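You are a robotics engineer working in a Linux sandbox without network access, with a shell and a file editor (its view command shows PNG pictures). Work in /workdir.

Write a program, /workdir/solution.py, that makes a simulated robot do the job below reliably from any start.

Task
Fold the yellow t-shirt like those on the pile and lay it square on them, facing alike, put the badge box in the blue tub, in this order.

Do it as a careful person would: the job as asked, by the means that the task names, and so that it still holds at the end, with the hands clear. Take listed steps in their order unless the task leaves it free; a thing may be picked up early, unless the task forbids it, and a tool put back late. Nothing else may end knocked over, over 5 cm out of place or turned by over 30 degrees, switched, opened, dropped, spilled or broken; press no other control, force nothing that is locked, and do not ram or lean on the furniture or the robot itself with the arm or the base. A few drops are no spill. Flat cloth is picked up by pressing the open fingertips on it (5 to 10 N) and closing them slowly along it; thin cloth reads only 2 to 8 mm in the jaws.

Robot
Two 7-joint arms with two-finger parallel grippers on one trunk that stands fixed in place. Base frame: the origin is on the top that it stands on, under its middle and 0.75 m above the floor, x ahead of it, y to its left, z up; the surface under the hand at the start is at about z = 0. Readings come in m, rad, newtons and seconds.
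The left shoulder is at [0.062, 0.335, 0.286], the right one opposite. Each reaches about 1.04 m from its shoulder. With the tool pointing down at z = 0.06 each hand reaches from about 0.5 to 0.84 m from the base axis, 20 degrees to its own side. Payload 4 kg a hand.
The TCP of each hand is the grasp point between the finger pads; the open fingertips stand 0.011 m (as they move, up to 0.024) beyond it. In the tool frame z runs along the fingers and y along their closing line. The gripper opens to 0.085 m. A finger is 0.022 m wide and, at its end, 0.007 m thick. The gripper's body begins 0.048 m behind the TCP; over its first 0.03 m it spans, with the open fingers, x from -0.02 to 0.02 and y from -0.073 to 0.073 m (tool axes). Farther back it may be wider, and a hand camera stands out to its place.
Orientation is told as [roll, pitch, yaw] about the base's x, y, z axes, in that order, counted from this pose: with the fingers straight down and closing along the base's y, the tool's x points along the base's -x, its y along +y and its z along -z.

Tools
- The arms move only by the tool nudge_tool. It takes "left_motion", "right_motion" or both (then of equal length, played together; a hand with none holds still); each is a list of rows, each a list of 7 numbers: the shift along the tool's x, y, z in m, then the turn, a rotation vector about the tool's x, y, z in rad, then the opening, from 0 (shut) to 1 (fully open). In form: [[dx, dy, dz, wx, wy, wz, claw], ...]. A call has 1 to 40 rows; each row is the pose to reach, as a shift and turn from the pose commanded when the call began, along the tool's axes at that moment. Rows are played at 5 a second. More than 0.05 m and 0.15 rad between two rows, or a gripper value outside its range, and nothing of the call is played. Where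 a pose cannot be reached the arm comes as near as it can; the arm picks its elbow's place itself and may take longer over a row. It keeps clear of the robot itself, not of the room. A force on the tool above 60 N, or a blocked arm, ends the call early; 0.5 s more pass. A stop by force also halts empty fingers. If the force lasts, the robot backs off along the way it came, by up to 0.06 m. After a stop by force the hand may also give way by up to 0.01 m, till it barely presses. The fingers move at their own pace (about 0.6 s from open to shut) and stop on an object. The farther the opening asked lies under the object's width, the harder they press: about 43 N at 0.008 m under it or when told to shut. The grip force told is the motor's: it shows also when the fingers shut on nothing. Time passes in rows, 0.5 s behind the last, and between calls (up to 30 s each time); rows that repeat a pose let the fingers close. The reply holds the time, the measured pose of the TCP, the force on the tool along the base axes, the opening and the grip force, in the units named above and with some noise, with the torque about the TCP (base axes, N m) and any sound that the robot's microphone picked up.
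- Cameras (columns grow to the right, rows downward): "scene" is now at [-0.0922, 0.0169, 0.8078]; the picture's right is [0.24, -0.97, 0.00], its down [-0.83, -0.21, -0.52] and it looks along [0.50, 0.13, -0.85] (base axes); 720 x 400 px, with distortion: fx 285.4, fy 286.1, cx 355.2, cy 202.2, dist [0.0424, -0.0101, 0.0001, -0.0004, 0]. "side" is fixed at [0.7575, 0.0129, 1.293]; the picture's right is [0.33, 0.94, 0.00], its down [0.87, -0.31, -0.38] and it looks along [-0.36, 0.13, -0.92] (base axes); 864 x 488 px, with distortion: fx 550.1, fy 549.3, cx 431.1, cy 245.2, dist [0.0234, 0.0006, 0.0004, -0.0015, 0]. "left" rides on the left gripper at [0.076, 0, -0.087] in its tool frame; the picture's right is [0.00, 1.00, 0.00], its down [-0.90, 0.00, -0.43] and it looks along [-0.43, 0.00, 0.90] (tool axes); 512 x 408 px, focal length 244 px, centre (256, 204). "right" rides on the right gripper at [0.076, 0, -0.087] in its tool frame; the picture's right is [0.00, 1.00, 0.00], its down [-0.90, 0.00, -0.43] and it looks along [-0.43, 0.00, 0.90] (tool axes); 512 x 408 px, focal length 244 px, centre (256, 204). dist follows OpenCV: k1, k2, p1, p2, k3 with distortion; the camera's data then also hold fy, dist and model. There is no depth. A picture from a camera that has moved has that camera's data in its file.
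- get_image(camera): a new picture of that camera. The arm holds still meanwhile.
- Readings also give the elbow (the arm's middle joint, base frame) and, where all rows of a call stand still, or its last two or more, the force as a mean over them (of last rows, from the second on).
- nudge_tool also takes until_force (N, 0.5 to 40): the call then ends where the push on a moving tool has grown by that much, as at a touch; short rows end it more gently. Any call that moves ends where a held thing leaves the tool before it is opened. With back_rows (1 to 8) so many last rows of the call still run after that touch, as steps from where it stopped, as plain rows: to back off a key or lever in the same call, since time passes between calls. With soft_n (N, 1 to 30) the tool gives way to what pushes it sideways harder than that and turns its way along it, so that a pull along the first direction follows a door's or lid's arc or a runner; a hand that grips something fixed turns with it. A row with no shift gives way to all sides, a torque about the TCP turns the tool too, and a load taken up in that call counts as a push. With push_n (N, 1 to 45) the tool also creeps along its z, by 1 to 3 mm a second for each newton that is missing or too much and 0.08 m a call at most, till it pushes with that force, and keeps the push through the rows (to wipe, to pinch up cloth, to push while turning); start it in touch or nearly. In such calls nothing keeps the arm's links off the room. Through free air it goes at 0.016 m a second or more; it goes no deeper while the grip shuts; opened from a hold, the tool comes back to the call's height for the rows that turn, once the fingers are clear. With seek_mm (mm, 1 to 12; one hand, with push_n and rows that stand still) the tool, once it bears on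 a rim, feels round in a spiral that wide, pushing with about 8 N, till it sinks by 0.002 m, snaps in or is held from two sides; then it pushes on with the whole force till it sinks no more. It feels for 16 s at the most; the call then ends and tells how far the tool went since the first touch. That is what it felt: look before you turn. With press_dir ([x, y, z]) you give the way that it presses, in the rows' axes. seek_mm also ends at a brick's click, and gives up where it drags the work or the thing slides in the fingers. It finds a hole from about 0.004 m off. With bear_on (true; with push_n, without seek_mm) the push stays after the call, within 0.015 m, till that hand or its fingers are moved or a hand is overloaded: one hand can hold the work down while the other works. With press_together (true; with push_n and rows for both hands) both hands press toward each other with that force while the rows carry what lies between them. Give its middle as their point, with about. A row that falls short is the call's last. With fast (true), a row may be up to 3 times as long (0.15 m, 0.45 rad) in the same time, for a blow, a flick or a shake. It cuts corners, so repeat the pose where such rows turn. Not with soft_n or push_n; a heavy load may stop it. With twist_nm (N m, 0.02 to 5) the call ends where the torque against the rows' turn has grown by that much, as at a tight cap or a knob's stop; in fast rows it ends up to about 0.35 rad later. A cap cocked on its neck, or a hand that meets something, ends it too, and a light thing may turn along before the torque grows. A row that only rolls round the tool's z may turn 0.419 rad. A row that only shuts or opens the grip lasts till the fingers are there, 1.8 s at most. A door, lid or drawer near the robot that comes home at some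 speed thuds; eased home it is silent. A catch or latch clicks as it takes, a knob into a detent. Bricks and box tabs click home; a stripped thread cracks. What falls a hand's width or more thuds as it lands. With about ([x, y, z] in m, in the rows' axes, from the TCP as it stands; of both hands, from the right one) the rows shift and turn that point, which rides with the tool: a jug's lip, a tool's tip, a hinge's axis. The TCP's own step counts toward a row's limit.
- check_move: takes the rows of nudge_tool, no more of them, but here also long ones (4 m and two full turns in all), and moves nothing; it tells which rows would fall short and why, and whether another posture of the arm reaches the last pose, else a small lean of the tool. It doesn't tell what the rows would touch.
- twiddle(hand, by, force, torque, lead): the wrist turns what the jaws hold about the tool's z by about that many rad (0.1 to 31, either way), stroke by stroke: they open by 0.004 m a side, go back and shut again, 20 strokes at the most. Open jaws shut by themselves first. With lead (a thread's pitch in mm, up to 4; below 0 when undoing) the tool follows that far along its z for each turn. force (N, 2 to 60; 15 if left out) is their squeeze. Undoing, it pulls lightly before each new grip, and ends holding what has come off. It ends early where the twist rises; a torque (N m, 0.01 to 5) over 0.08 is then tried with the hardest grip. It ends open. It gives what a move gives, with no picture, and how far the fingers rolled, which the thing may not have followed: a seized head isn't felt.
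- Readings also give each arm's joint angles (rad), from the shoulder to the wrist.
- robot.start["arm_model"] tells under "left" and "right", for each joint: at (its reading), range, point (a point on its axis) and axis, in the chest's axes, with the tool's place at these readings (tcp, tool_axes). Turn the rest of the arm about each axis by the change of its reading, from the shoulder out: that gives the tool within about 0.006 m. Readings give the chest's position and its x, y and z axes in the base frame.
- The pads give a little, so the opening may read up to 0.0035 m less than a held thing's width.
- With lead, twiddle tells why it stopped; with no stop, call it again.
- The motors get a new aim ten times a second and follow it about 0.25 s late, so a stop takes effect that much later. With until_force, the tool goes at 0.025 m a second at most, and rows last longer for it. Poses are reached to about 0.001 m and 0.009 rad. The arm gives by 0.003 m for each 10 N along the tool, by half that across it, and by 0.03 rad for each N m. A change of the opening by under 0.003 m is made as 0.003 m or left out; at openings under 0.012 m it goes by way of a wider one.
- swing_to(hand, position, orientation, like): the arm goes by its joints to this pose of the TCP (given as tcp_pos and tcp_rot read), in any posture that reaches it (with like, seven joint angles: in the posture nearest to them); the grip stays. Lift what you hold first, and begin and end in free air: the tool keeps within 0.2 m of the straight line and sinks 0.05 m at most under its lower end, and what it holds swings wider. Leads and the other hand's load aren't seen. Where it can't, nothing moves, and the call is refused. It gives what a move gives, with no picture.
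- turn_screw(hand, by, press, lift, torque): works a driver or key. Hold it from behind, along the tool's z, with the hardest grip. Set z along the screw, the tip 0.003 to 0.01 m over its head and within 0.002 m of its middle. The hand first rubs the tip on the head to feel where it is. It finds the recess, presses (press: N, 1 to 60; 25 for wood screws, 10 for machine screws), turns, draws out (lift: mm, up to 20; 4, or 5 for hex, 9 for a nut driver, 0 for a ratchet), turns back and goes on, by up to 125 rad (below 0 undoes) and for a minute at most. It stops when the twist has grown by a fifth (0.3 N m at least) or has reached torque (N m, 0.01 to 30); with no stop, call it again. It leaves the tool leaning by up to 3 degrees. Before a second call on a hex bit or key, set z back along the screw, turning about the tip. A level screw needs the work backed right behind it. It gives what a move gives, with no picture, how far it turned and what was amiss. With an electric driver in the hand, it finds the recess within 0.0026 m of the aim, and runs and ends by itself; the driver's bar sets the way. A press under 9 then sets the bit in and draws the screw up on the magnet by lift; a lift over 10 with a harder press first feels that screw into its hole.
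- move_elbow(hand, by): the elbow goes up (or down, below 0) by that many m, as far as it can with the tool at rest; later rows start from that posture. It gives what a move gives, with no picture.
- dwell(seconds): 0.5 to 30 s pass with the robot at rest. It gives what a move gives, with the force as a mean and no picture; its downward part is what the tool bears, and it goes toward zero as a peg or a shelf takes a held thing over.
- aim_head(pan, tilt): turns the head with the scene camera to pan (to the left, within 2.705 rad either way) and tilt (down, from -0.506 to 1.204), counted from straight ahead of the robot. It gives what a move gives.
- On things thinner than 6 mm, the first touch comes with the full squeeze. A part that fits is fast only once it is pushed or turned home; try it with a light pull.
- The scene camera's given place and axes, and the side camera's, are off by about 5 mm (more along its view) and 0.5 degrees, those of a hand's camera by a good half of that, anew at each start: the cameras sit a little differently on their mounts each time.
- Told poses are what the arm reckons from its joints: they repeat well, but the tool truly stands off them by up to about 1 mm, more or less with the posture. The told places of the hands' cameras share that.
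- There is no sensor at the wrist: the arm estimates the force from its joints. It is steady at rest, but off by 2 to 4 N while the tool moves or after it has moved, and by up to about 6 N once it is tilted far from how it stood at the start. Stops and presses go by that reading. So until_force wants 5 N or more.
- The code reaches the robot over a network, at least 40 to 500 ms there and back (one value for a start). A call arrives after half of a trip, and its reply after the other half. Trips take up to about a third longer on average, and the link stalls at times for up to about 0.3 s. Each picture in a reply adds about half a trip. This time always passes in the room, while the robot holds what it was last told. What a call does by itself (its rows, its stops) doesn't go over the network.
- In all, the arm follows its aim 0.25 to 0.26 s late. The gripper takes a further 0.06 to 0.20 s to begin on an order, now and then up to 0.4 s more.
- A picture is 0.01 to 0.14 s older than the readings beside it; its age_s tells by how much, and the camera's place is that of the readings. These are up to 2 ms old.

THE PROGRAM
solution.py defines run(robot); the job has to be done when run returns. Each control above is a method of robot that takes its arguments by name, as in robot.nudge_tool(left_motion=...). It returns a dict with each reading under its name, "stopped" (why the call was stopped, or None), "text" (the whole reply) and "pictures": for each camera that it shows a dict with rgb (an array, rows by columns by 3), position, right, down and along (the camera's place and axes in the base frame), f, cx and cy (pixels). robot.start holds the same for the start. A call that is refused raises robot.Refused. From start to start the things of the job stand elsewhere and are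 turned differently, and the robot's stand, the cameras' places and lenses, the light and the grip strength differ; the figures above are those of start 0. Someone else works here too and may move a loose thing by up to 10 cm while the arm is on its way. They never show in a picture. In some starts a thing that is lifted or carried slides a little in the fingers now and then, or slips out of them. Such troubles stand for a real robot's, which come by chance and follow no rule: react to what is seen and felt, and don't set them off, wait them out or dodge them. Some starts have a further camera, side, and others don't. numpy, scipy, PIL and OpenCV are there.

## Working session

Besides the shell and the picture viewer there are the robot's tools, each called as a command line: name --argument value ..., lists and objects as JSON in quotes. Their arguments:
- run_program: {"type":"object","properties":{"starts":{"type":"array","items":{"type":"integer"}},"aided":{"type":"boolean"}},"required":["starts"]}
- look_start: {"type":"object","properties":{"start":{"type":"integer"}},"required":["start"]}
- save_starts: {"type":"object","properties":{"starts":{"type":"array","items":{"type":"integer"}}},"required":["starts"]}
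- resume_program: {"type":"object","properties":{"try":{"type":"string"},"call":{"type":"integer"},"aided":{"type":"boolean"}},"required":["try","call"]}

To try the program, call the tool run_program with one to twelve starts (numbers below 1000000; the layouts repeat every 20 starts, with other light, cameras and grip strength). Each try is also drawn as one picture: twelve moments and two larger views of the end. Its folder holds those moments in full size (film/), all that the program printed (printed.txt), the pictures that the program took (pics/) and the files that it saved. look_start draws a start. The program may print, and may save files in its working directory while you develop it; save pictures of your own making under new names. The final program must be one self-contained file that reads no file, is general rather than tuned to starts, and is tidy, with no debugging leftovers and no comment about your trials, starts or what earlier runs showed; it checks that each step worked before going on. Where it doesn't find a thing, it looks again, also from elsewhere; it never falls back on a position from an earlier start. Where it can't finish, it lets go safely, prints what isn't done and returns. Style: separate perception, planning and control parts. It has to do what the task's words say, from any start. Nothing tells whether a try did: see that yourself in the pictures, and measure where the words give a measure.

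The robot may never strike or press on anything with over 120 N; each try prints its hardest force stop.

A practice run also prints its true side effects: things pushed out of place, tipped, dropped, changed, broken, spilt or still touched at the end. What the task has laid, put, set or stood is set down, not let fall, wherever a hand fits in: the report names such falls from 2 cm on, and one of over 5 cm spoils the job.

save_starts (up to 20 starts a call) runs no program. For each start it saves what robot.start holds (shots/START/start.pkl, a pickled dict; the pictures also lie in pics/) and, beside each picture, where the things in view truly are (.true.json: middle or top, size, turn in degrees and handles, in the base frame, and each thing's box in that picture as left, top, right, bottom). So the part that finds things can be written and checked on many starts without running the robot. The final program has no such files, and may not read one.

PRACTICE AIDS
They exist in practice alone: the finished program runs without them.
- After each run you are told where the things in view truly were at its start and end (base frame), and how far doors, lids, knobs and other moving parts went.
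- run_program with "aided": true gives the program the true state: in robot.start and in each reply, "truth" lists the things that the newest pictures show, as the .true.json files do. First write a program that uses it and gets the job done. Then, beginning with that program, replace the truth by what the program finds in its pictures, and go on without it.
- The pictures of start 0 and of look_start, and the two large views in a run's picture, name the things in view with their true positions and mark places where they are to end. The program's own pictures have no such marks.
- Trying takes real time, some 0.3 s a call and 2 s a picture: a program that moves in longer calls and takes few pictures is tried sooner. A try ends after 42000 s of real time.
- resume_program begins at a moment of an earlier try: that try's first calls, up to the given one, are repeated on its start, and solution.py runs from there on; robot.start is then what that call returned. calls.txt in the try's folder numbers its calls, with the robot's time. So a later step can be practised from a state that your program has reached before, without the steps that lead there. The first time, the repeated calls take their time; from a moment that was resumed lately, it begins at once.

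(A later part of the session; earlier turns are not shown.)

```bash
cd /workdir; ls; ls src sim; wc -l src/* sim/*.py; cat src/a_head.py
```

```text
__pycache__
dev
pics
runs
shots
sim
solution.py
src
start0
sim:
a.txt
b.txt
cloth.py
heaps
jit.py
kin.py
lab.py
mont.py
o
old_a_head.py
old_c_control.py
render.py
t0.py
v.png
v1.png
v2.png
world.py
x0.py
x1.py
x2.py
x2b.py
x3.py
x4.py
x5.py
x6.py

src:
a_head.py
b_perception.py
c_control.py
c_planning.py
d_control.py
   130 src/a_head.py
   324 src/b_perception.py
   124 src/c_control.py
   105 src/c_planning.py
   142 src/d_control.py
   182 sim/cloth.py
   155 sim/jit.py
    43 sim/kin.py
    62 sim/lab.py
    13 sim/mont.py
    85 sim/old_a_head.py
   124 sim/old_c_control.py
    79 sim/render.py
    13 sim/t0.py
   251 sim/world.py
     3 sim/x0.py
    16 sim/x1.py
    25 sim/x2.py
    25 sim/x2b.py
    16 sim/x3.py
    17 sim/x4.py
    24 sim/x5.py
    19 sim/x6.py
  1977 total
"""Fold the yellow t-shirt onto the pile, then put the badge box in the blue tub.

The shirt is lifted and regripped by its lowest point until it hangs from two opposite corners. It
is laid out flat with the print up, and its lower half is folded under. Then it is pinched along one
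side fold and let down on the pile in a zigzag, which tucks both sides under. The basket, the pile's
board and the box's tray are slid aside as far as the work needs, and slid back afterwards.

Lengths are in m and angles in degrees, in the base frame, unless said otherwise.
"""
import cv2
import numpy as np
from scipy import ndimage
from scipy.optimize import least_squares, minimize
from scipy.spatial.transform import Rotation

# ================================================================ what is known beforehand

HANDS = ('left', 'right')
OTHER = {'left': 'right', 'right': 'left'}
SIDE = {'left': 1, 'right': -1}
SHOULDER = {hand: np.array([0.06, 0.33 * SIDE[hand], 0.286]) for hand in HANDS}
HEAD = np.array([-0.16, 0.0, 0.875])
FINGERS_DOWN = np.diag([-1.0, 1.0, -1.0])
OPEN = 0.085
FINGER_WIDTH = 0.022
TIP = 0.024                     # shut fingertips beyond the TCP
UPPER_ARM, FOREARM, WRIST_TO_TIP = 0.421, 0.314, 0.334
WRIST_REACH = (0.30, 0.705)     # easy distances from shoulder to wrist
WRIST_BEND, WRIST_ROLL = 103.0, 150.0
ROW_TIME = 0.2

TABLE = np.array([[0.0, -0.44], [0.74, 0.92]])      # nearest right and farthest left corner
BASKET = (0.31, 0.24, 0.06)
BOX = (0.075, 0.05, 0.03)
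TRAY = (0.105, 0.085, 0.009)
TUB = (0.15, 0.11, 0.035)
FLOOR_THICKNESS = 0.004         # of the tray and the tub
BOARD_MARGIN = 0.017            # the board stands out this far beside the pile

# Half the outline of the flat shirt as (u, v): u from the middle outward, v from the neck downward.
PATTERN = np.array([(0.0, 0.03), (0.04, 0.024), (0.074, 0.0), (0.201, 0.055), (0.367, 0.174),
                    (0.275, 0.298), (0.24, 0.281), (0.232, 0.45), (0.228, 0.675)])
NECK, SLEEVE_TIP, ARMPIT, HEM_CORNER = PATTERN[[2, 4, 6, 8]]
SHIRT_LENGTH = HEM_CORNER[1]


class Trouble(Exception):
    """A step did not work out."""


# ================================================================ geometry

def norm(vector):
    return float(np.linalg.norm(vector))


def unit(vector):
    return np.asarray(vector, float) / (norm(vector) + 1e-12)


def heading(vector):
    return float(np.degrees(np.arctan2(vector[1], vector[0])))


def direction(angle):
    return np.array([np.cos(np.radians(angle)), np.sin(np.radians(angle))])


def wrap(angle, period=360.0):
    return (angle + period / 2) % period - period / 2


def at_height(points, z):
    points = np.asarray(points, float)[..., :2]
    return np.concatenate([points, np.full(points.shape[:-1] + (1,), float(z))], -1)


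def along_outline(corners, spacing):
    """Evenly spaced points on a closed polygon."""
    sides = zip(corners, np.roll(corners, -1, 0))
    return np.vstack([np.linspace(a, b, max(1, round(norm(b - a) / spacing)), endpoint=False) for a, b in sides])


class Place:
    """A flat thing's own axes on the table: the first points to `angle`, the second to its left."""

    def __init__(self, x, y, angle):
        self.origin = np.array([x, y], float)
        self.angle = float(angle)
        self.axes = np.array([direction(angle), direction(angle + 90)])

    def world(self, points):
        return self.origin + np.asarray(points, float) @ self.axes

    def local(self, points):
        return (np.asarray(points, float)[..., :2] - self.origin) @ self.axes.T


class Block(Place):
    """An upright box-shaped thing."""

    def __init__(self, x, y, angle, size, foot=0.0):
        super().__init__(x, y, angle)
        self.size = np.array(size, float)
        self.foot, self.top = foot, foot + size[2]

    def corners(self, margin=0.0):
        return self.world(np.array([(1, 1), (-1, 1), (-1, -1), (1, -1)]) * (self.size[:2] / 2 + margin))

    def vertices(self, margin=0.0):
        return np.vstack([at_height(self.corners(margin), z) for z in (self.foot, self.top + margin)])

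    def covers(self, points, margin=0.0):
        return (abs(self.local(points)) < self.size[:2] / 2 + margin).all(-1)


def shirt_outline(length=SHIRT_LENGTH):
    """The flat shirt's outline down to a given length."""
    half = np.vstack([PATTERN[:7], [(side_seam(length), length)]])
    return np.vstack([half, half[:0:-1] * (-1, 1)])


def side_seam(v):
    return float(np.interp(v, PATTERN[6:, 1], PATTERN[6:, 0]))


def top_edge(u):
    return float(np.interp(abs(u), PATTERN[:5, 0], PATTERN[:5, 1]))
```

```bash
cd /workdir; cat src/b_perception.py
```

```text
# ================================================================ perception

CELL = 0.002


def yellowness(rgb):
    r, g, b = np.moveaxis(rgb, -1, 0)
    return (np.minimum(r, g) - b) / (np.maximum(r, g) + 10) * (g < 1.1 * r)


def is_yellow(rgb):
    return yellowness(rgb) > 0.3


def is_red(rgb):
    r, g, b = np.moveaxis(rgb, -1, 0)
    return (r > 1.7 * g + 8) & (r > 1.6 * b + 8) & (g - b < 0.3 * (r - b))


def is_blue(rgb):
    r, g, b = np.moveaxis(rgb, -1, 0)
    return (b > 1.7 * r + 8) & (b > 1.15 * g)


def largest_patch(mask, least=1):
    """The largest connected patch of a mask; empty if it has fewer than `least` cells."""
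    labels, count = ndimage.label(mask)
    sizes = np.bincount(labels.ravel(), minlength=2)[1:]
    return labels == (1 + sizes.argmax() if count and sizes.max() >= least else -1)


def grid(low, high, cell):
    """Points of the table's plane, indexed by x and then y."""
    return np.stack(np.meshgrid(*(np.arange(a, b, cell) for a, b in zip(low, high)), indexing='ij'), -1)


def fill_polygon(shape, corners):
    """A mask of the polygon whose corners are given as (row, column)."""
    mask = np.zeros(shape, np.uint8)
    cv2.fillPoly(mask, [np.rint(corners[:, ::-1] * 16).astype(np.int32)], 1, shift=4)
    return mask > 0


def overlap(a, b):
    return (a & b).sum() / max((a | b).sum(), 1)


class View:
    """A picture with its camera. `clear` tells the pixels that none of the robot's limbs hides."""

    def __init__(self, camera, picture, limbs):
        self.on_hand = camera in HANDS
        self.rgb = cv2.GaussianBlur(np.asarray(picture['rgb'], np.float32), (0, 0), 0.7)
        self.position = np.array(picture['position'], float)
        self.axes = np.array([picture['right'], picture['down'], picture['along']], float)
        self.focal = np.array([picture['f'], picture.get('fy', picture['f'])], float)
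        self.centre = np.array([picture['cx'], picture['cy']], float)
        self.distortion = picture.get('dist', np.zeros(5))
        self.clear = np.ones(self.rgb.shape[:2], np.uint8)
        if self.on_hand:
            self.clear[int(self.centre[1] + 0.115 * self.focal[1]):] = 0
        for a, b, radius in limbs:
            for point in np.linspace(a, b, 16):
                depth = (point - self.position) @ self.axes[2]
                if depth > radius:
                    x, y = self.project(point)
                    swell = norm(point - self.position) / depth
                    cv2.circle(self.clear, (int(x), int(y)), int(self.focal[0] * radius * swell / depth), 0, -1)

    def project(self, points):
        local = (np.asarray(points, float) - self.position) @ self.axes.T
        x, y = np.moveaxis(np.clip(local[..., :2] / np.maximum(local[..., 2:], 1e-6), -20, 20), -1, 0)
        k1, k2, p1, p2, k3 = self.distortion
        square = np.minimum(x * x + y * y, 3.5)
        gain = 1 + square * (k1 + square * (k2 + square * k3))
        return np.stack([x * gain + 2 * p1 * x * y + p2 * (square + 2 * x * x),
                         y * gain + 2 * p2 * x * y + p1 * (square + 2 * y * y)], -1) * self.focal + self.centre

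    def sample(self, points, image=None):
        """The picture's colours, or another image's values, at a two-dimensional array of points."""
        pixels = self.project(points).astype(np.float32)
        return cv2.remap(self.rgb if image is None else image, pixels, None, cv2.INTER_LINEAR)

    def sees(self, points):
        return self.sample(points, self.clear.astype(np.float32)) > 0.99

    def silhouette(self, vertices):
        hull = cv2.convexHull(self.project(vertices).astype(np.float32))[:, 0]
        return fill_polygon(self.clear.shape, hull[:, ::-1])

    def without(self, block):
        """The picture with a block blacked out."""
        return self.rgb * ~self.silhouette(block.vertices(0.012))[..., None]


# ---------------------------------------------------------------- rigid things

def find_block(view, colour, size, foot, zone, free_size=False):
    """Fit a block's silhouette to the largest patch of a colour within a zone of the table, or None."""
    low, high = np.maximum(zone[0], TABLE[0]), np.minimum(zone[1], TABLE[1] + 0.02)
    points = grid(low, high, CELL)
    tops = at_height(points, foot + size[2])
    coloured = colour(view.sample(tops)) & view.sees(tops)
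    closed = ndimage.binary_closing(np.pad(coloured, 6), iterations=5)[6:-6, 6:-6]
    patch = largest_patch(ndimage.binary_opening(closed, iterations=3), 0.3 * size[0] * size[1] / CELL ** 2)
    if not patch.any():
        return None
    hull = cv2.convexHull(points[patch & coloured].astype(np.float32))[:, 0]
    angles = np.radians(np.arange(0, 360, 5))
    normals = np.c_[np.cos(angles), np.sin(angles)]
    extents = (hull @ normals.T).max(0) + CELL / 2

    def block(p):
        return Block(p[0], p[1], p[2], (*p[3:], size[2]) if free_size else size, foot)

    def misfit(p):
        rays = block(p).vertices() - view.position
        seen = view.position[:2] + rays[:, :2] * (tops[0, 0, 2] - view.position[2]) / rays[:, 2:]
        return (seen @ normals.T).max(0) - extents

    starts = [[*hull.mean(0), angle, *(size[:2] if free_size else ())] for angle in (-60, 0, 60)]
    best = min((least_squares(misfit, start, loss='soft_l1', f_scale=0.002, x_scale='jac') for start in starts),
               key=lambda result: result.cost)
    found = block([*best.x[:2], wrap(best.x[2], 180), *best.x[3:]])
    whole = view.sees(at_height(found.corners(0.004), found.top)[None]).all()
    return found if whole and np.median(abs(best.fun)) < 0.006 else None


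def find_rim(view, size, near, reach, angles):
    """The rectangular rim near a point along which the picture gets darker inward, or None."""
    cell = 0.003 if size[0] > 0.2 else 0.0015
    extent = reach + norm(size[:2]) / 2 + 0.01
    points = at_height(grid(near - extent, near + extent, cell), size[2])
    shade = np.log(view.sample(points).max(-1) + 10)
    slopes = [ndimage.gaussian_filter(shade, 1.0, order=order) for order in ((1, 0), (0, 1))]
    usable = ndimage.binary_erosion(view.sees(points), iterations=3) & ~ndimage.binary_dilation(
        is_red(view.sample(points)) | is_yellow(view.sample(points)), iterations=3)
    steps = np.arange(-reach, reach + 1e-9, cell)
    first = int(round((extent - reach) / cell))
    best = (0.0, None)
    for angle in angles:
        corners = Block(0, 0, angle, size).corners()
        scores = []
        for a, b in zip(corners, np.roll(corners, -1, 0)):
            outward = unit(a + b)
            edge = (np.clip((slopes[0] * outward[0] + slopes[1] * outward[1]) / 0.03, -0.3, 1) * usable)
            cells = np.rint(np.linspace(0.88 * a + 0.12 * b, 0.12 * a + 0.88 * b, 20) / cell).astype(int) + first
            scores.append(np.mean([edge[i:i + len(steps), j:j + len(steps)] for i, j in cells], 0))
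        score = np.mean(scores, 0)
        i, j = np.unravel_index(score.argmax(), score.shape)
        if score[i, j] > best[0]:
            best = (score[i, j], Block(near[0] + steps[i], near[1] + steps[j], angle, size))
    return best[1] if best[0] > 0.4 else None


def collar_direction(view, pile):
    """Where the collars on the pile point: from the red in the print's stripe to its lettering."""
    points = at_height(pile.world(grid(-0.38 * pile.size[:2], 0.38 * pile.size[:2], CELL)), pile.top)
    colours = view.sample(points)
    ink = ndimage.binary_opening(~is_yellow(colours))
    stripe = largest_patch(colours[..., 0] > 1.9 * colours[..., 1], 10)
    if not ink.any() or not stripe.any():
        return None
    return pile.angle + 180 * (pile.local(points[ink].mean(0))[0] < pile.local(points[stripe].mean(0))[0])


# ---------------------------------------------------------------- the hanging shirt

def hanging_cloth(view, grip, pile):
    """The points that look like cloth on the upright plane through a grip that faces the camera."""
    across = direction(heading(grip - view.position) + 90)
    plane = grid((-0.25, 0.04), (0.25, grip[2]), 0.003)
    points = np.dstack([grip[:2] + plane[..., :1] * across, plane[..., 1]])
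    return points[largest_patch(ndimage.binary_opening(is_yellow(view.sample(points, view.without(pile)))), 60)]


def lowest_part(cloth, rise):
    """The middle of the lowest lobe of hanging cloth, `rise` above its end."""
    end = cloth[cloth[:, 2] < cloth[:, 2].min() + 0.004].mean(0)
    level = cloth[abs(cloth[:, 2] - end[2] - rise) < 0.004]
    apart = np.linalg.norm(level - end, axis=1)
    return level[apart < apart.min() + 0.012].mean(0)


def hanging_tip(level_view, head_view, grip, pile, rise):
    """Where to grip the lowest lobe: a level view gives the line to it, the head how far along."""
    cloth = hanging_cloth(level_view, grip, pile)
    if not len(cloth):
        return None
    spot = lowest_part(cloth, rise)
    offsets = np.arange(-0.14, 0.14, 0.002)
    line = spot + np.outer(offsets, unit(spot - level_view.position))
    for slack in (0.0, 0.01, 0.025):
        hits = is_yellow(head_view.sample(line[None] + (0, 0, slack), head_view.without(pile)))
        run = np.flatnonzero(largest_patch(hits[0], 4))
        if len(run):
            return line[min((run[0] + run[-1]) // 2, run[0] + 12)]
    return None


# ---------------------------------------------------------------- the shirt on the table

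class Cloth:
    """The shirt on the table as seen from above, each spot taken from the best view of it."""

    def __init__(self, views, pile, height=0.004):
        self.points = grid(*TABLE, CELL)
        points = at_height(self.points, height)
        colours = np.zeros(points.shape, np.float32)
        coarseness = np.full(points.shape[:2], np.inf)
        for view in views:
            distance = np.linalg.norm(points - view.position, axis=-1) * (1 if view.on_hand else 10)
            better = view.sees(points) & (distance < coarseness)
            colours[better] = view.sample(points, view.without(pile))[better]
            coarseness[better] = distance[better]
        self.seen = np.isfinite(coarseness)
        yellow = ndimage.binary_opening(is_yellow(colours), iterations=2)
        self.mask = ndimage.binary_fill_holes(largest_patch(yellow, 0.004 / CELL ** 2))
        self.ink = ndimage.binary_opening(self.mask & ~yellow & self.seen)
        self.area = self.mask.sum() * CELL ** 2
        outside = np.pad(self.seen & ~self.mask, 1)
        self.outside_by = CELL * (ndimage.distance_transform_edt(~self.mask)
                                  - ndimage.distance_transform_edt(~outside)[1:-1, 1:-1])
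        self.sure = ndimage.binary_erosion(self.seen, iterations=3)

    def _read(self, layer, points):
        cells = (np.asarray(points, float) - TABLE[0]) / CELL
        return ndimage.map_coordinates(layer, np.atleast_2d(cells).T, output=float, order=1, mode='nearest')

    def distance(self, points):
        """How far points lie outside the cloth; negative on it."""
        return self._read(self.outside_by, points)

    def thickest_spot(self):
        return self.points.reshape(-1, 2)[ndimage.distance_transform_edt(self.mask).argmax()]

    def edge(self, point, outward, reach=0.06):
        """Where the cloth ends on the way outward through a point."""
        line = point + np.outer(np.arange(reach, -reach, -0.001), outward)
        return line[np.argmax(np.r_[self.distance(line)[:-1] < 0, True])]

    def cover(self, polygons, step=1):
        """The seen cells that polygons cover, on every `step`-th cell."""
        seen = self.seen[::step, ::step]
        masks = [fill_polygon(seen.shape, (polygon - TABLE[0]) / (CELL * step)) for polygon in polygons]
        return np.any(masks, 0) & seen

    def match(self, polygons):
        return overlap(self.cover(polygons, 3), self.mask[::3, ::3])

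    def snap(self, place, outline):
        """Shift and turn a place till the given points of its outline lie on the cloth's edge."""
        outline = outline[self._read(self.sure.view(np.uint8), place.world(outline)) > 0.5]
        if len(outline) < 12:
            return place
        pivot = outline.mean(0)
        first = np.r_[place.world(pivot), place.angle]

        def moved(p):
            return Place(*Place(*p).world(-pivot), p[2])

        def misfit(p):
            return np.r_[self.distance(moved(p).world(outline)), (p - first) * (0.05, 0.05, 0.0003)]

        best = first
        for scale in (0.015, 0.004):
            best = least_squares(misfit, best, loss='cauchy', f_scale=scale, x_scale=(1, 1, 200)).x
        return moved(best)

    def find(self, outline):
        """The place at which an outline fits best, and how well it fits."""
        middle = grid(outline.min(0), outline.max(0), 0.01).reshape(-1, 2)
        middle = middle[[cv2.pointPolygonTest(outline.astype(np.float32), p, False) > 0 for p in middle]].mean(0)
        centre = self.points[self.mask].mean(0)
        places = [Place(*Place(*centre, angle).world(-middle), angle) for angle in range(0, 360, 5)]
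        places.sort(key=lambda place: -self.match([place.world(outline)]))
        rivals = [place for place in places if abs(wrap(place.angle - places[0].angle)) > 90]
        places = [self.snap(place, along_outline(outline, 0.01)) for place in (places[0], rivals[0])]
        return max(((place, self.match([place.world(outline)])) for place in places), key=lambda pair: pair[1])

    def shows_print(self, place):
        u, v = place.local(self.points[self.ink]).T
        return ((abs(u) < 0.11) & (abs(v - 0.21) < 0.09)).sum() * CELL ** 2 > 0.0015

    def missing(self, place, points):
        """How far the farthest of the shirt's given points lies outside the cloth."""
        return self.distance(place.world(points)).max()


def doubled_outline(place, point, line):
    """The two leaves of a shirt that is folded along a line through a point toward the line's right."""
    outline = place.world(along_outline(shirt_outline(), 0.02))
    leftward = direction(line + 90)
    offset = ((outline - point) @ leftward)[:, None]
    return [outline - np.maximum(offset, 0) * leftward, outline - (offset + np.maximum(offset, 0)) * leftward]


def find_doubled_shirt(cloth, grips):
    """Fit a shirt that lies folded beyond the line between two grips, one of them on a hem corner.

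    Gives the match, the hand at the hem, the place of the leaf with that corner's side seam, the
    sign of u on that side, and the angle between the seam and the fold.
    """
    line = heading(grips['left'] - grips['right'])
    fits = []
    for hand in HANDS:
        side = SIDE[hand]
        corner = (HEM_CORNER - 0.015) * (side, 1)

        def place(p):
            angle = line - 90 * side + side * p[2]
            return Place(*Place(*(grips[hand][:2] + p[:2] / 1000), angle).world(-corner), angle)

        def mismatch(p):
            return (norm(p[:2]) / 150) ** 2 - cloth.match(doubled_outline(place(p), grips[hand][:2], line))

        start = min((np.array([0.0, 0.0, angle]) for angle in range(10, 61, 5)), key=mismatch)
        best = minimize(mismatch, start, method='Nelder-Mead',
                        options={'initial_simplex': start + np.vstack([np.zeros(3), np.diag([20, 20, 4])]),
                                 'xatol': 1, 'fatol': 0.002})
        fits.append((-best.fun, hand, place(best.x), side, best.x[2]))
    return max(fits, key=lambda fit: fit[0])
```

```bash
cd /workdir; cat src/c_planning.py src/d_control.py
```

```text
# ================================================================ planning
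# A waypoint holds the place of the shut fingertips, the azimuth that the fingers point to, their
# dip below level, their roll, and the gap between the jaws. With no roll the jaws close along a
# level line and the camera is on top or on the far side. Yaw is where the camera's side points
# when the tool is set upright; the jaws close across it.

def tool_axes(azimuth, dip, roll):
    a, d = np.radians([azimuth, dip])
    z = np.array([np.cos(d) * np.cos(a), np.cos(d) * np.sin(a), -np.sin(d)])
    x = np.array([np.sin(d) * np.cos(a), np.sin(d) * np.sin(a), np.cos(d)])
    return np.stack([x, np.cross(z, x), z], 1) @ Rotation.from_rotvec([0, 0, np.radians(roll)]).as_matrix()


def tip_shortfall(gap):
    """How far the fingertips stand back from their shut place at this gap."""
    return float(np.interp(gap, [0.013, 0.029, 0.042, 0.059, 0.072, 0.085], [0, 0.0004, 0.002, 0.005, 0.0083, 0.013]))


def outward(hand, point):
    return heading(np.asarray(point)[:2] - SHOULDER[hand][:2])


def steepest_dip(hand, point, azimuth, lean=125.0):
    """The dip nearest to upright that keeps the wrist in easy reach, and by how much that fails."""
    dips = np.arange(90 - lean, 90.1 + min(lean, 35), 0.5)
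    d = np.radians(dips)
    fingers = np.c_[np.outer(np.cos(d), direction(azimuth)), -np.sin(d)]
    wrists = np.asarray(point) - WRIST_TO_TIP * fingers - SHOULDER[hand]
    reach = np.linalg.norm(wrists, axis=1)
    level = np.linalg.norm(wrists[:, :2], axis=1)
    at_wrist = np.arccos(np.clip((reach ** 2 + FOREARM ** 2 - UPPER_ARM ** 2) / (2 * reach * FOREARM), -1, 1))
    slope = np.arctan2(wrists[:, 2], level) - at_wrist
    forearms = np.c_[wrists[:, :2] * (np.cos(slope) / level)[:, None], np.sin(slope)]
    bend = np.degrees(np.arccos(np.clip((forearms * fingers).sum(1), -1, 1)))
    excess = (np.maximum(np.maximum(reach - WRIST_REACH[1], WRIST_REACH[0] - reach), 0)
              + 0.0035 * np.maximum(bend - WRIST_BEND, 0))
    best = np.argmin(excess * 1e5 + abs(dips - 90))
    return float(dips[best]), float(excess[best])


def upright(hand, point, yaw=None, gap=0.0):
    """The waypoint at a point with the tool as upright as the arm allows."""
    azimuth = outward(hand, point)
    roll = 0.0 if yaw is None else np.clip(azimuth - yaw, -WRIST_ROLL, WRIST_ROLL)
    return np.array([*point, azimuth, steepest_dip(hand, point, azimuth)[0], roll, gap], float)


def level(point, azimuth, gap=0.0):
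    return np.array([*point, azimuth, 0.0, 0.0, gap], float)


def shifted(waypoint, by=(0, 0, 0), gap=None):
    return np.r_[waypoint[:3] + by, waypoint[3:6], waypoint[6] if gap is None else gap]


def easy_yaw(hand, point, yaw):
    """Of a yaw and its opposite, the one that needs less roll."""
    return outward(hand, point) + wrap(yaw - outward(hand, point), 180)


def touching(hand, point, yaw, gap):
    """The waypoint with both open fingertips just on a level point, as near to a yaw as reach allows."""
    for turn in sorted(range(-90, 91, 10), key=abs):
        azimuth = easy_yaw(hand, point, yaw + turn)
        dip, excess = steepest_dip(hand, point, azimuth, lean=25.0)
        if excess < 0.008:
            fingers = tool_axes(azimuth, dip, 0)[:, 2]
            edge = (0, 0, FINGER_WIDTH / 2 * abs(np.cos(np.radians(dip))))
            return np.array([*(point + tip_shortfall(gap) * fingers + edge), azimuth, dip, azimuth - yaw - turn, gap])
    raise Trouble('a spot on the table is out of reach')


def resample(keys, rows, calm):
    """One key a row along straight legs. `calm` rows are averaged, so hanging cloth does not swing."""
    times = np.r_[0, np.cumsum(rows)]
    count = max(1, int(np.ceil(times[-1] - 1e-6)))
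    track = np.array([np.interp(np.linspace(0, times[-1], count + 1)[1:], times, column) for column in keys.T]).T
    padded = np.vstack([keys[:1]] * (calm - 1) + [track] + [keys[-1:]] * (calm - 1))
    return np.array([padded[i:i + calm].mean(0) for i in range(count + calm - 1)])


class Hold:
    """Two hands that keep a line of cloth taut.

    A stance is the line's middle and its heading from the right hand to the left one.
    """

    def __init__(self, waypoints):
        left, right = waypoints['left'], waypoints['right']
        self.stance = np.r_[(left[:3] + right[:3]) / 2, wrap(heading(left - right) - 90) + 90]
        self.span = norm((left - right)[:2])
        self.twist = {hand: waypoints[hand][3] - waypoints[hand][5] - self.stance[3] for hand in HANDS}

    def waypoints(self, stance):
        half = np.r_[direction(stance[3]), 0] * self.span / 2
        return {hand: upright(hand, stance[:3] + SIDE[hand] * half, stance[3] + self.twist[hand]) for hand in HANDS}

    def tracks(self, stances, speed, calm):
        keys = np.array([self.stance, *stances], float)
        steps = np.diff(keys, axis=0)
        travel = np.linalg.norm(steps[:, :3], axis=1) + abs(np.radians(steps[:, 3])) * max(self.span / 2, 0.25)
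        rows = [self.waypoints(stance) for stance in resample(keys, travel / (speed * ROW_TIME) + 1e-6, calm)]
        return {hand: np.array([row[hand] for row in rows]) for hand in HANDS}


# ================================================================ control

class Rig:
    """Both arms and the head, driven through waypoints."""

    def __init__(self, robot):
        self.robot = robot
        self.state = robot.start
        self.now = {}
        for hand in HANDS:
            self.now[hand] = np.array([0, 0, 0, 0, 90, 180, min(self.gap(hand), OPEN)], float)
            self._adopt_measured(hand)

    def gap(self, hand):
        return float(self.state[hand + '_width'])

    def holds_cloth(self, hand):
        return self.now[hand][6] == 0 and self.gap(hand) > 0.0007

    def force(self, hand):
        return np.array(self.state[hand + '_force'], float)

    def tip(self, hand):
        return self.now[hand][:3].copy()

    def _measured(self, hand):
        axes = Rotation.from_euler('xyz', self.state[hand + '_tcp_rot']).as_matrix() @ FINGERS_DOWN
        return np.array(self.state[hand + '_tcp_pos']) + TIP * axes[:, 2], axes

    def _adopt_measured(self, hand):
        tip, axes = self._measured(hand)
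        guess = self.now[hand][3:6].copy()

        def misfit(angles):
            return np.r_[Rotation.from_matrix(axes.T @ tool_axes(*angles)).as_rotvec(), 5e-4 * (angles - guess)]

        self.now[hand] = np.r_[tip, least_squares(misfit, guess).x, self.now[hand][6]]

    def swing(self, hand, waypoint):
        """Go to a waypoint by the joints, into the posture with the elbow up."""
        axes = tool_axes(*waypoint[3:6])
        self.state = self.robot.swing_to(
            hand=hand, position=(waypoint[:3] - TIP * axes[:, 2]).tolist(),
            orientation=Rotation.from_matrix(axes @ FINGERS_DOWN).as_euler('xyz').tolist(),
            like=[-float(np.radians(waypoint[3])) * SIDE[hand], 0.3, 0.0, 1.5, 0.0, 1.3, 0.0])
        self.now[hand] = np.r_[waypoint[:6], self.now[hand][6]]
        self._adopt_measured(hand)

    def _rows(self, hand, track):
        """Rows for nudge_tool, and whether they are too long for plain rows."""
        track = np.vstack([self.now[hand], track])
        axes = np.array([tool_axes(*waypoint[3:6]) for waypoint in track])
        tcps = track[:, :3] - TIP * axes[:, :, 2]
        turns = Rotation.from_matrix(axes[0].T @ axes)
        too_long = (np.linalg.norm(np.diff(tcps, axis=0), axis=1).max() > 0.049
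                    or (turns[:-1].inv() * turns[1:]).magnitude().max() > 0.145)
        rows = np.c_[(tcps - tcps[0]) @ axes[0], turns.as_rotvec(), np.clip(track[:, 6] / OPEN, 0, 1)]
        return rows[1:].tolist(), bool(too_long)

    def _split_sharp_turns(self, tracks):
        """The tracks with rows put in wherever one row would turn a tool too far."""
        full = {hand: np.vstack([self.now[hand], track]) for hand, track in tracks.items()}
        turns = [Rotation.from_matrix([tool_axes(*waypoint[3:6]) for waypoint in track]) for track in full.values()]
        parts = np.ceil(np.max([(r[:-1].inv() * r[1:]).magnitude() for r in turns], 0) / 0.36 + 1e-9)
        return {hand: resample(track, parts, 1) for hand, track in full.items()}

    def play(self, tracks, **options):
        """Play one waypoint a row; tell whether the hands arrived. Options go to nudge_tool."""
        tracks = self._split_sharp_turns(tracks)
        for first in range(0, len(next(iter(tracks.values()))), 40):
            arguments = dict(options)
            for hand, track in tracks.items():
                arguments[hand + '_motion'], too_long = self._rows(hand, track[first:first + 40])
                if too_long:
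                    arguments['fast'] = True
            self.state = self.robot.nudge_tool(**arguments)
            arrived = not self.state['stopped']
            for hand, track in tracks.items():
                self.now[hand] = track[first:first + 40][-1].copy()
                tip, axes = self._measured(hand)
                askew = Rotation.from_matrix(axes.T @ tool_axes(*self.now[hand][3:6])).magnitude()
                arrived = arrived and norm(tip - self.tip(hand)) < 0.015 and askew < 0.08
            for hand in tracks:
                astray = norm(self._measured(hand)[0] - self.tip(hand)) > 0.003 and norm(self.force(hand)) < 4
                if options or astray or not arrived:
                    self._adopt_measured(hand)
            if not arrived:
                return False
        return True

    def try_move(self, *legs, speed=0.4, calm=1, **options):
        """Play legs in turn. A leg maps hands to waypoints and may set its 'speed' and least 'rows'."""
        hands = [hand for hand in HANDS if any(hand in leg for leg in legs)]
        keys, rows = [np.array([self.now[hand] for hand in hands])], []
        for leg in legs:
            keys.append(np.array([leg.get(hand, last) for hand, last in zip(hands, keys[-1])]))
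            step = keys[-1] - keys[-2]
            turn = abs(np.c_[step[:, 3:6], step[:, 3] - step[:, 5]]).max()
            travel = np.linalg.norm(step[:, :3], axis=1).max() / (leg.get('speed', speed) * ROW_TIME)
            rows.append(np.ceil(max(leg.get('rows', 1), travel, turn / 16) - 1e-6))
        track = resample(np.reshape(keys, (len(keys), -1)), rows, calm)
        return self.play({hand: track[:, 7 * i:7 * i + 7] for i, hand in enumerate(hands)}, **options)

    def move(self, *legs, **options):
        if not self.try_move(*legs, **options):
            raise Trouble('an arm did not get to its place')

    def carry(self, hold, *stances, speed=0.3, calm=6):
        """Take a two-handed hold through stances, easing in from the tools' present poses."""
        tracks = hold.tracks(stances, speed, calm)
        for hand, track in tracks.items():
            fade = np.linspace(1, 0, min(len(track), 8) + 1)[1:, None]
            track[:len(fade), :6] += fade * (self.now[hand] - hold.waypoints(hold.stance)[hand])[:6]
        hold.stance = np.array(stances[-1], float)
        if not self.play(tracks):
            raise Trouble('the hands did not get to their place with the shirt')

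    def wait(self, seconds):
        self.state = self.robot.dwell(seconds=seconds)

    def _limbs(self, camera):
        """Capsules round the parts of the arms that may stand in a camera's way."""
        limbs = []
        for hand in HANDS:
            if hand != camera:
                tip, axes = self._measured(hand)
                elbow, wrist = np.array(self.state[hand + '_elbow']), tip - WRIST_TO_TIP * axes[:, 2]
                palm = tip - 0.11 * axes[:, 2]
                limbs += [(at_height(SHOULDER[hand], 0), SHOULDER[hand], 0.06), (SHOULDER[hand], elbow, 0.075),
                          (elbow, wrist, 0.07), (wrist, palm, 0.06), (palm, palm + 0.08 * axes[:, 0], 0.06),
                          (palm, tip - 0.02 * axes[:, 2], 0.04 + self.gap(hand) / 2)]
        return limbs

    def look(self, camera):
        return View(camera, self.robot.get_image(camera=camera)['pictures'][camera], self._limbs(camera))

    def aim_head(self, point):
        offset = np.asarray(point, float) - HEAD
        self.state = self.robot.aim_head(pan=float(np.arctan2(offset[1], offset[0])),
                                         tilt=float(np.arctan2(-offset[2], norm(offset[:2]))))
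```

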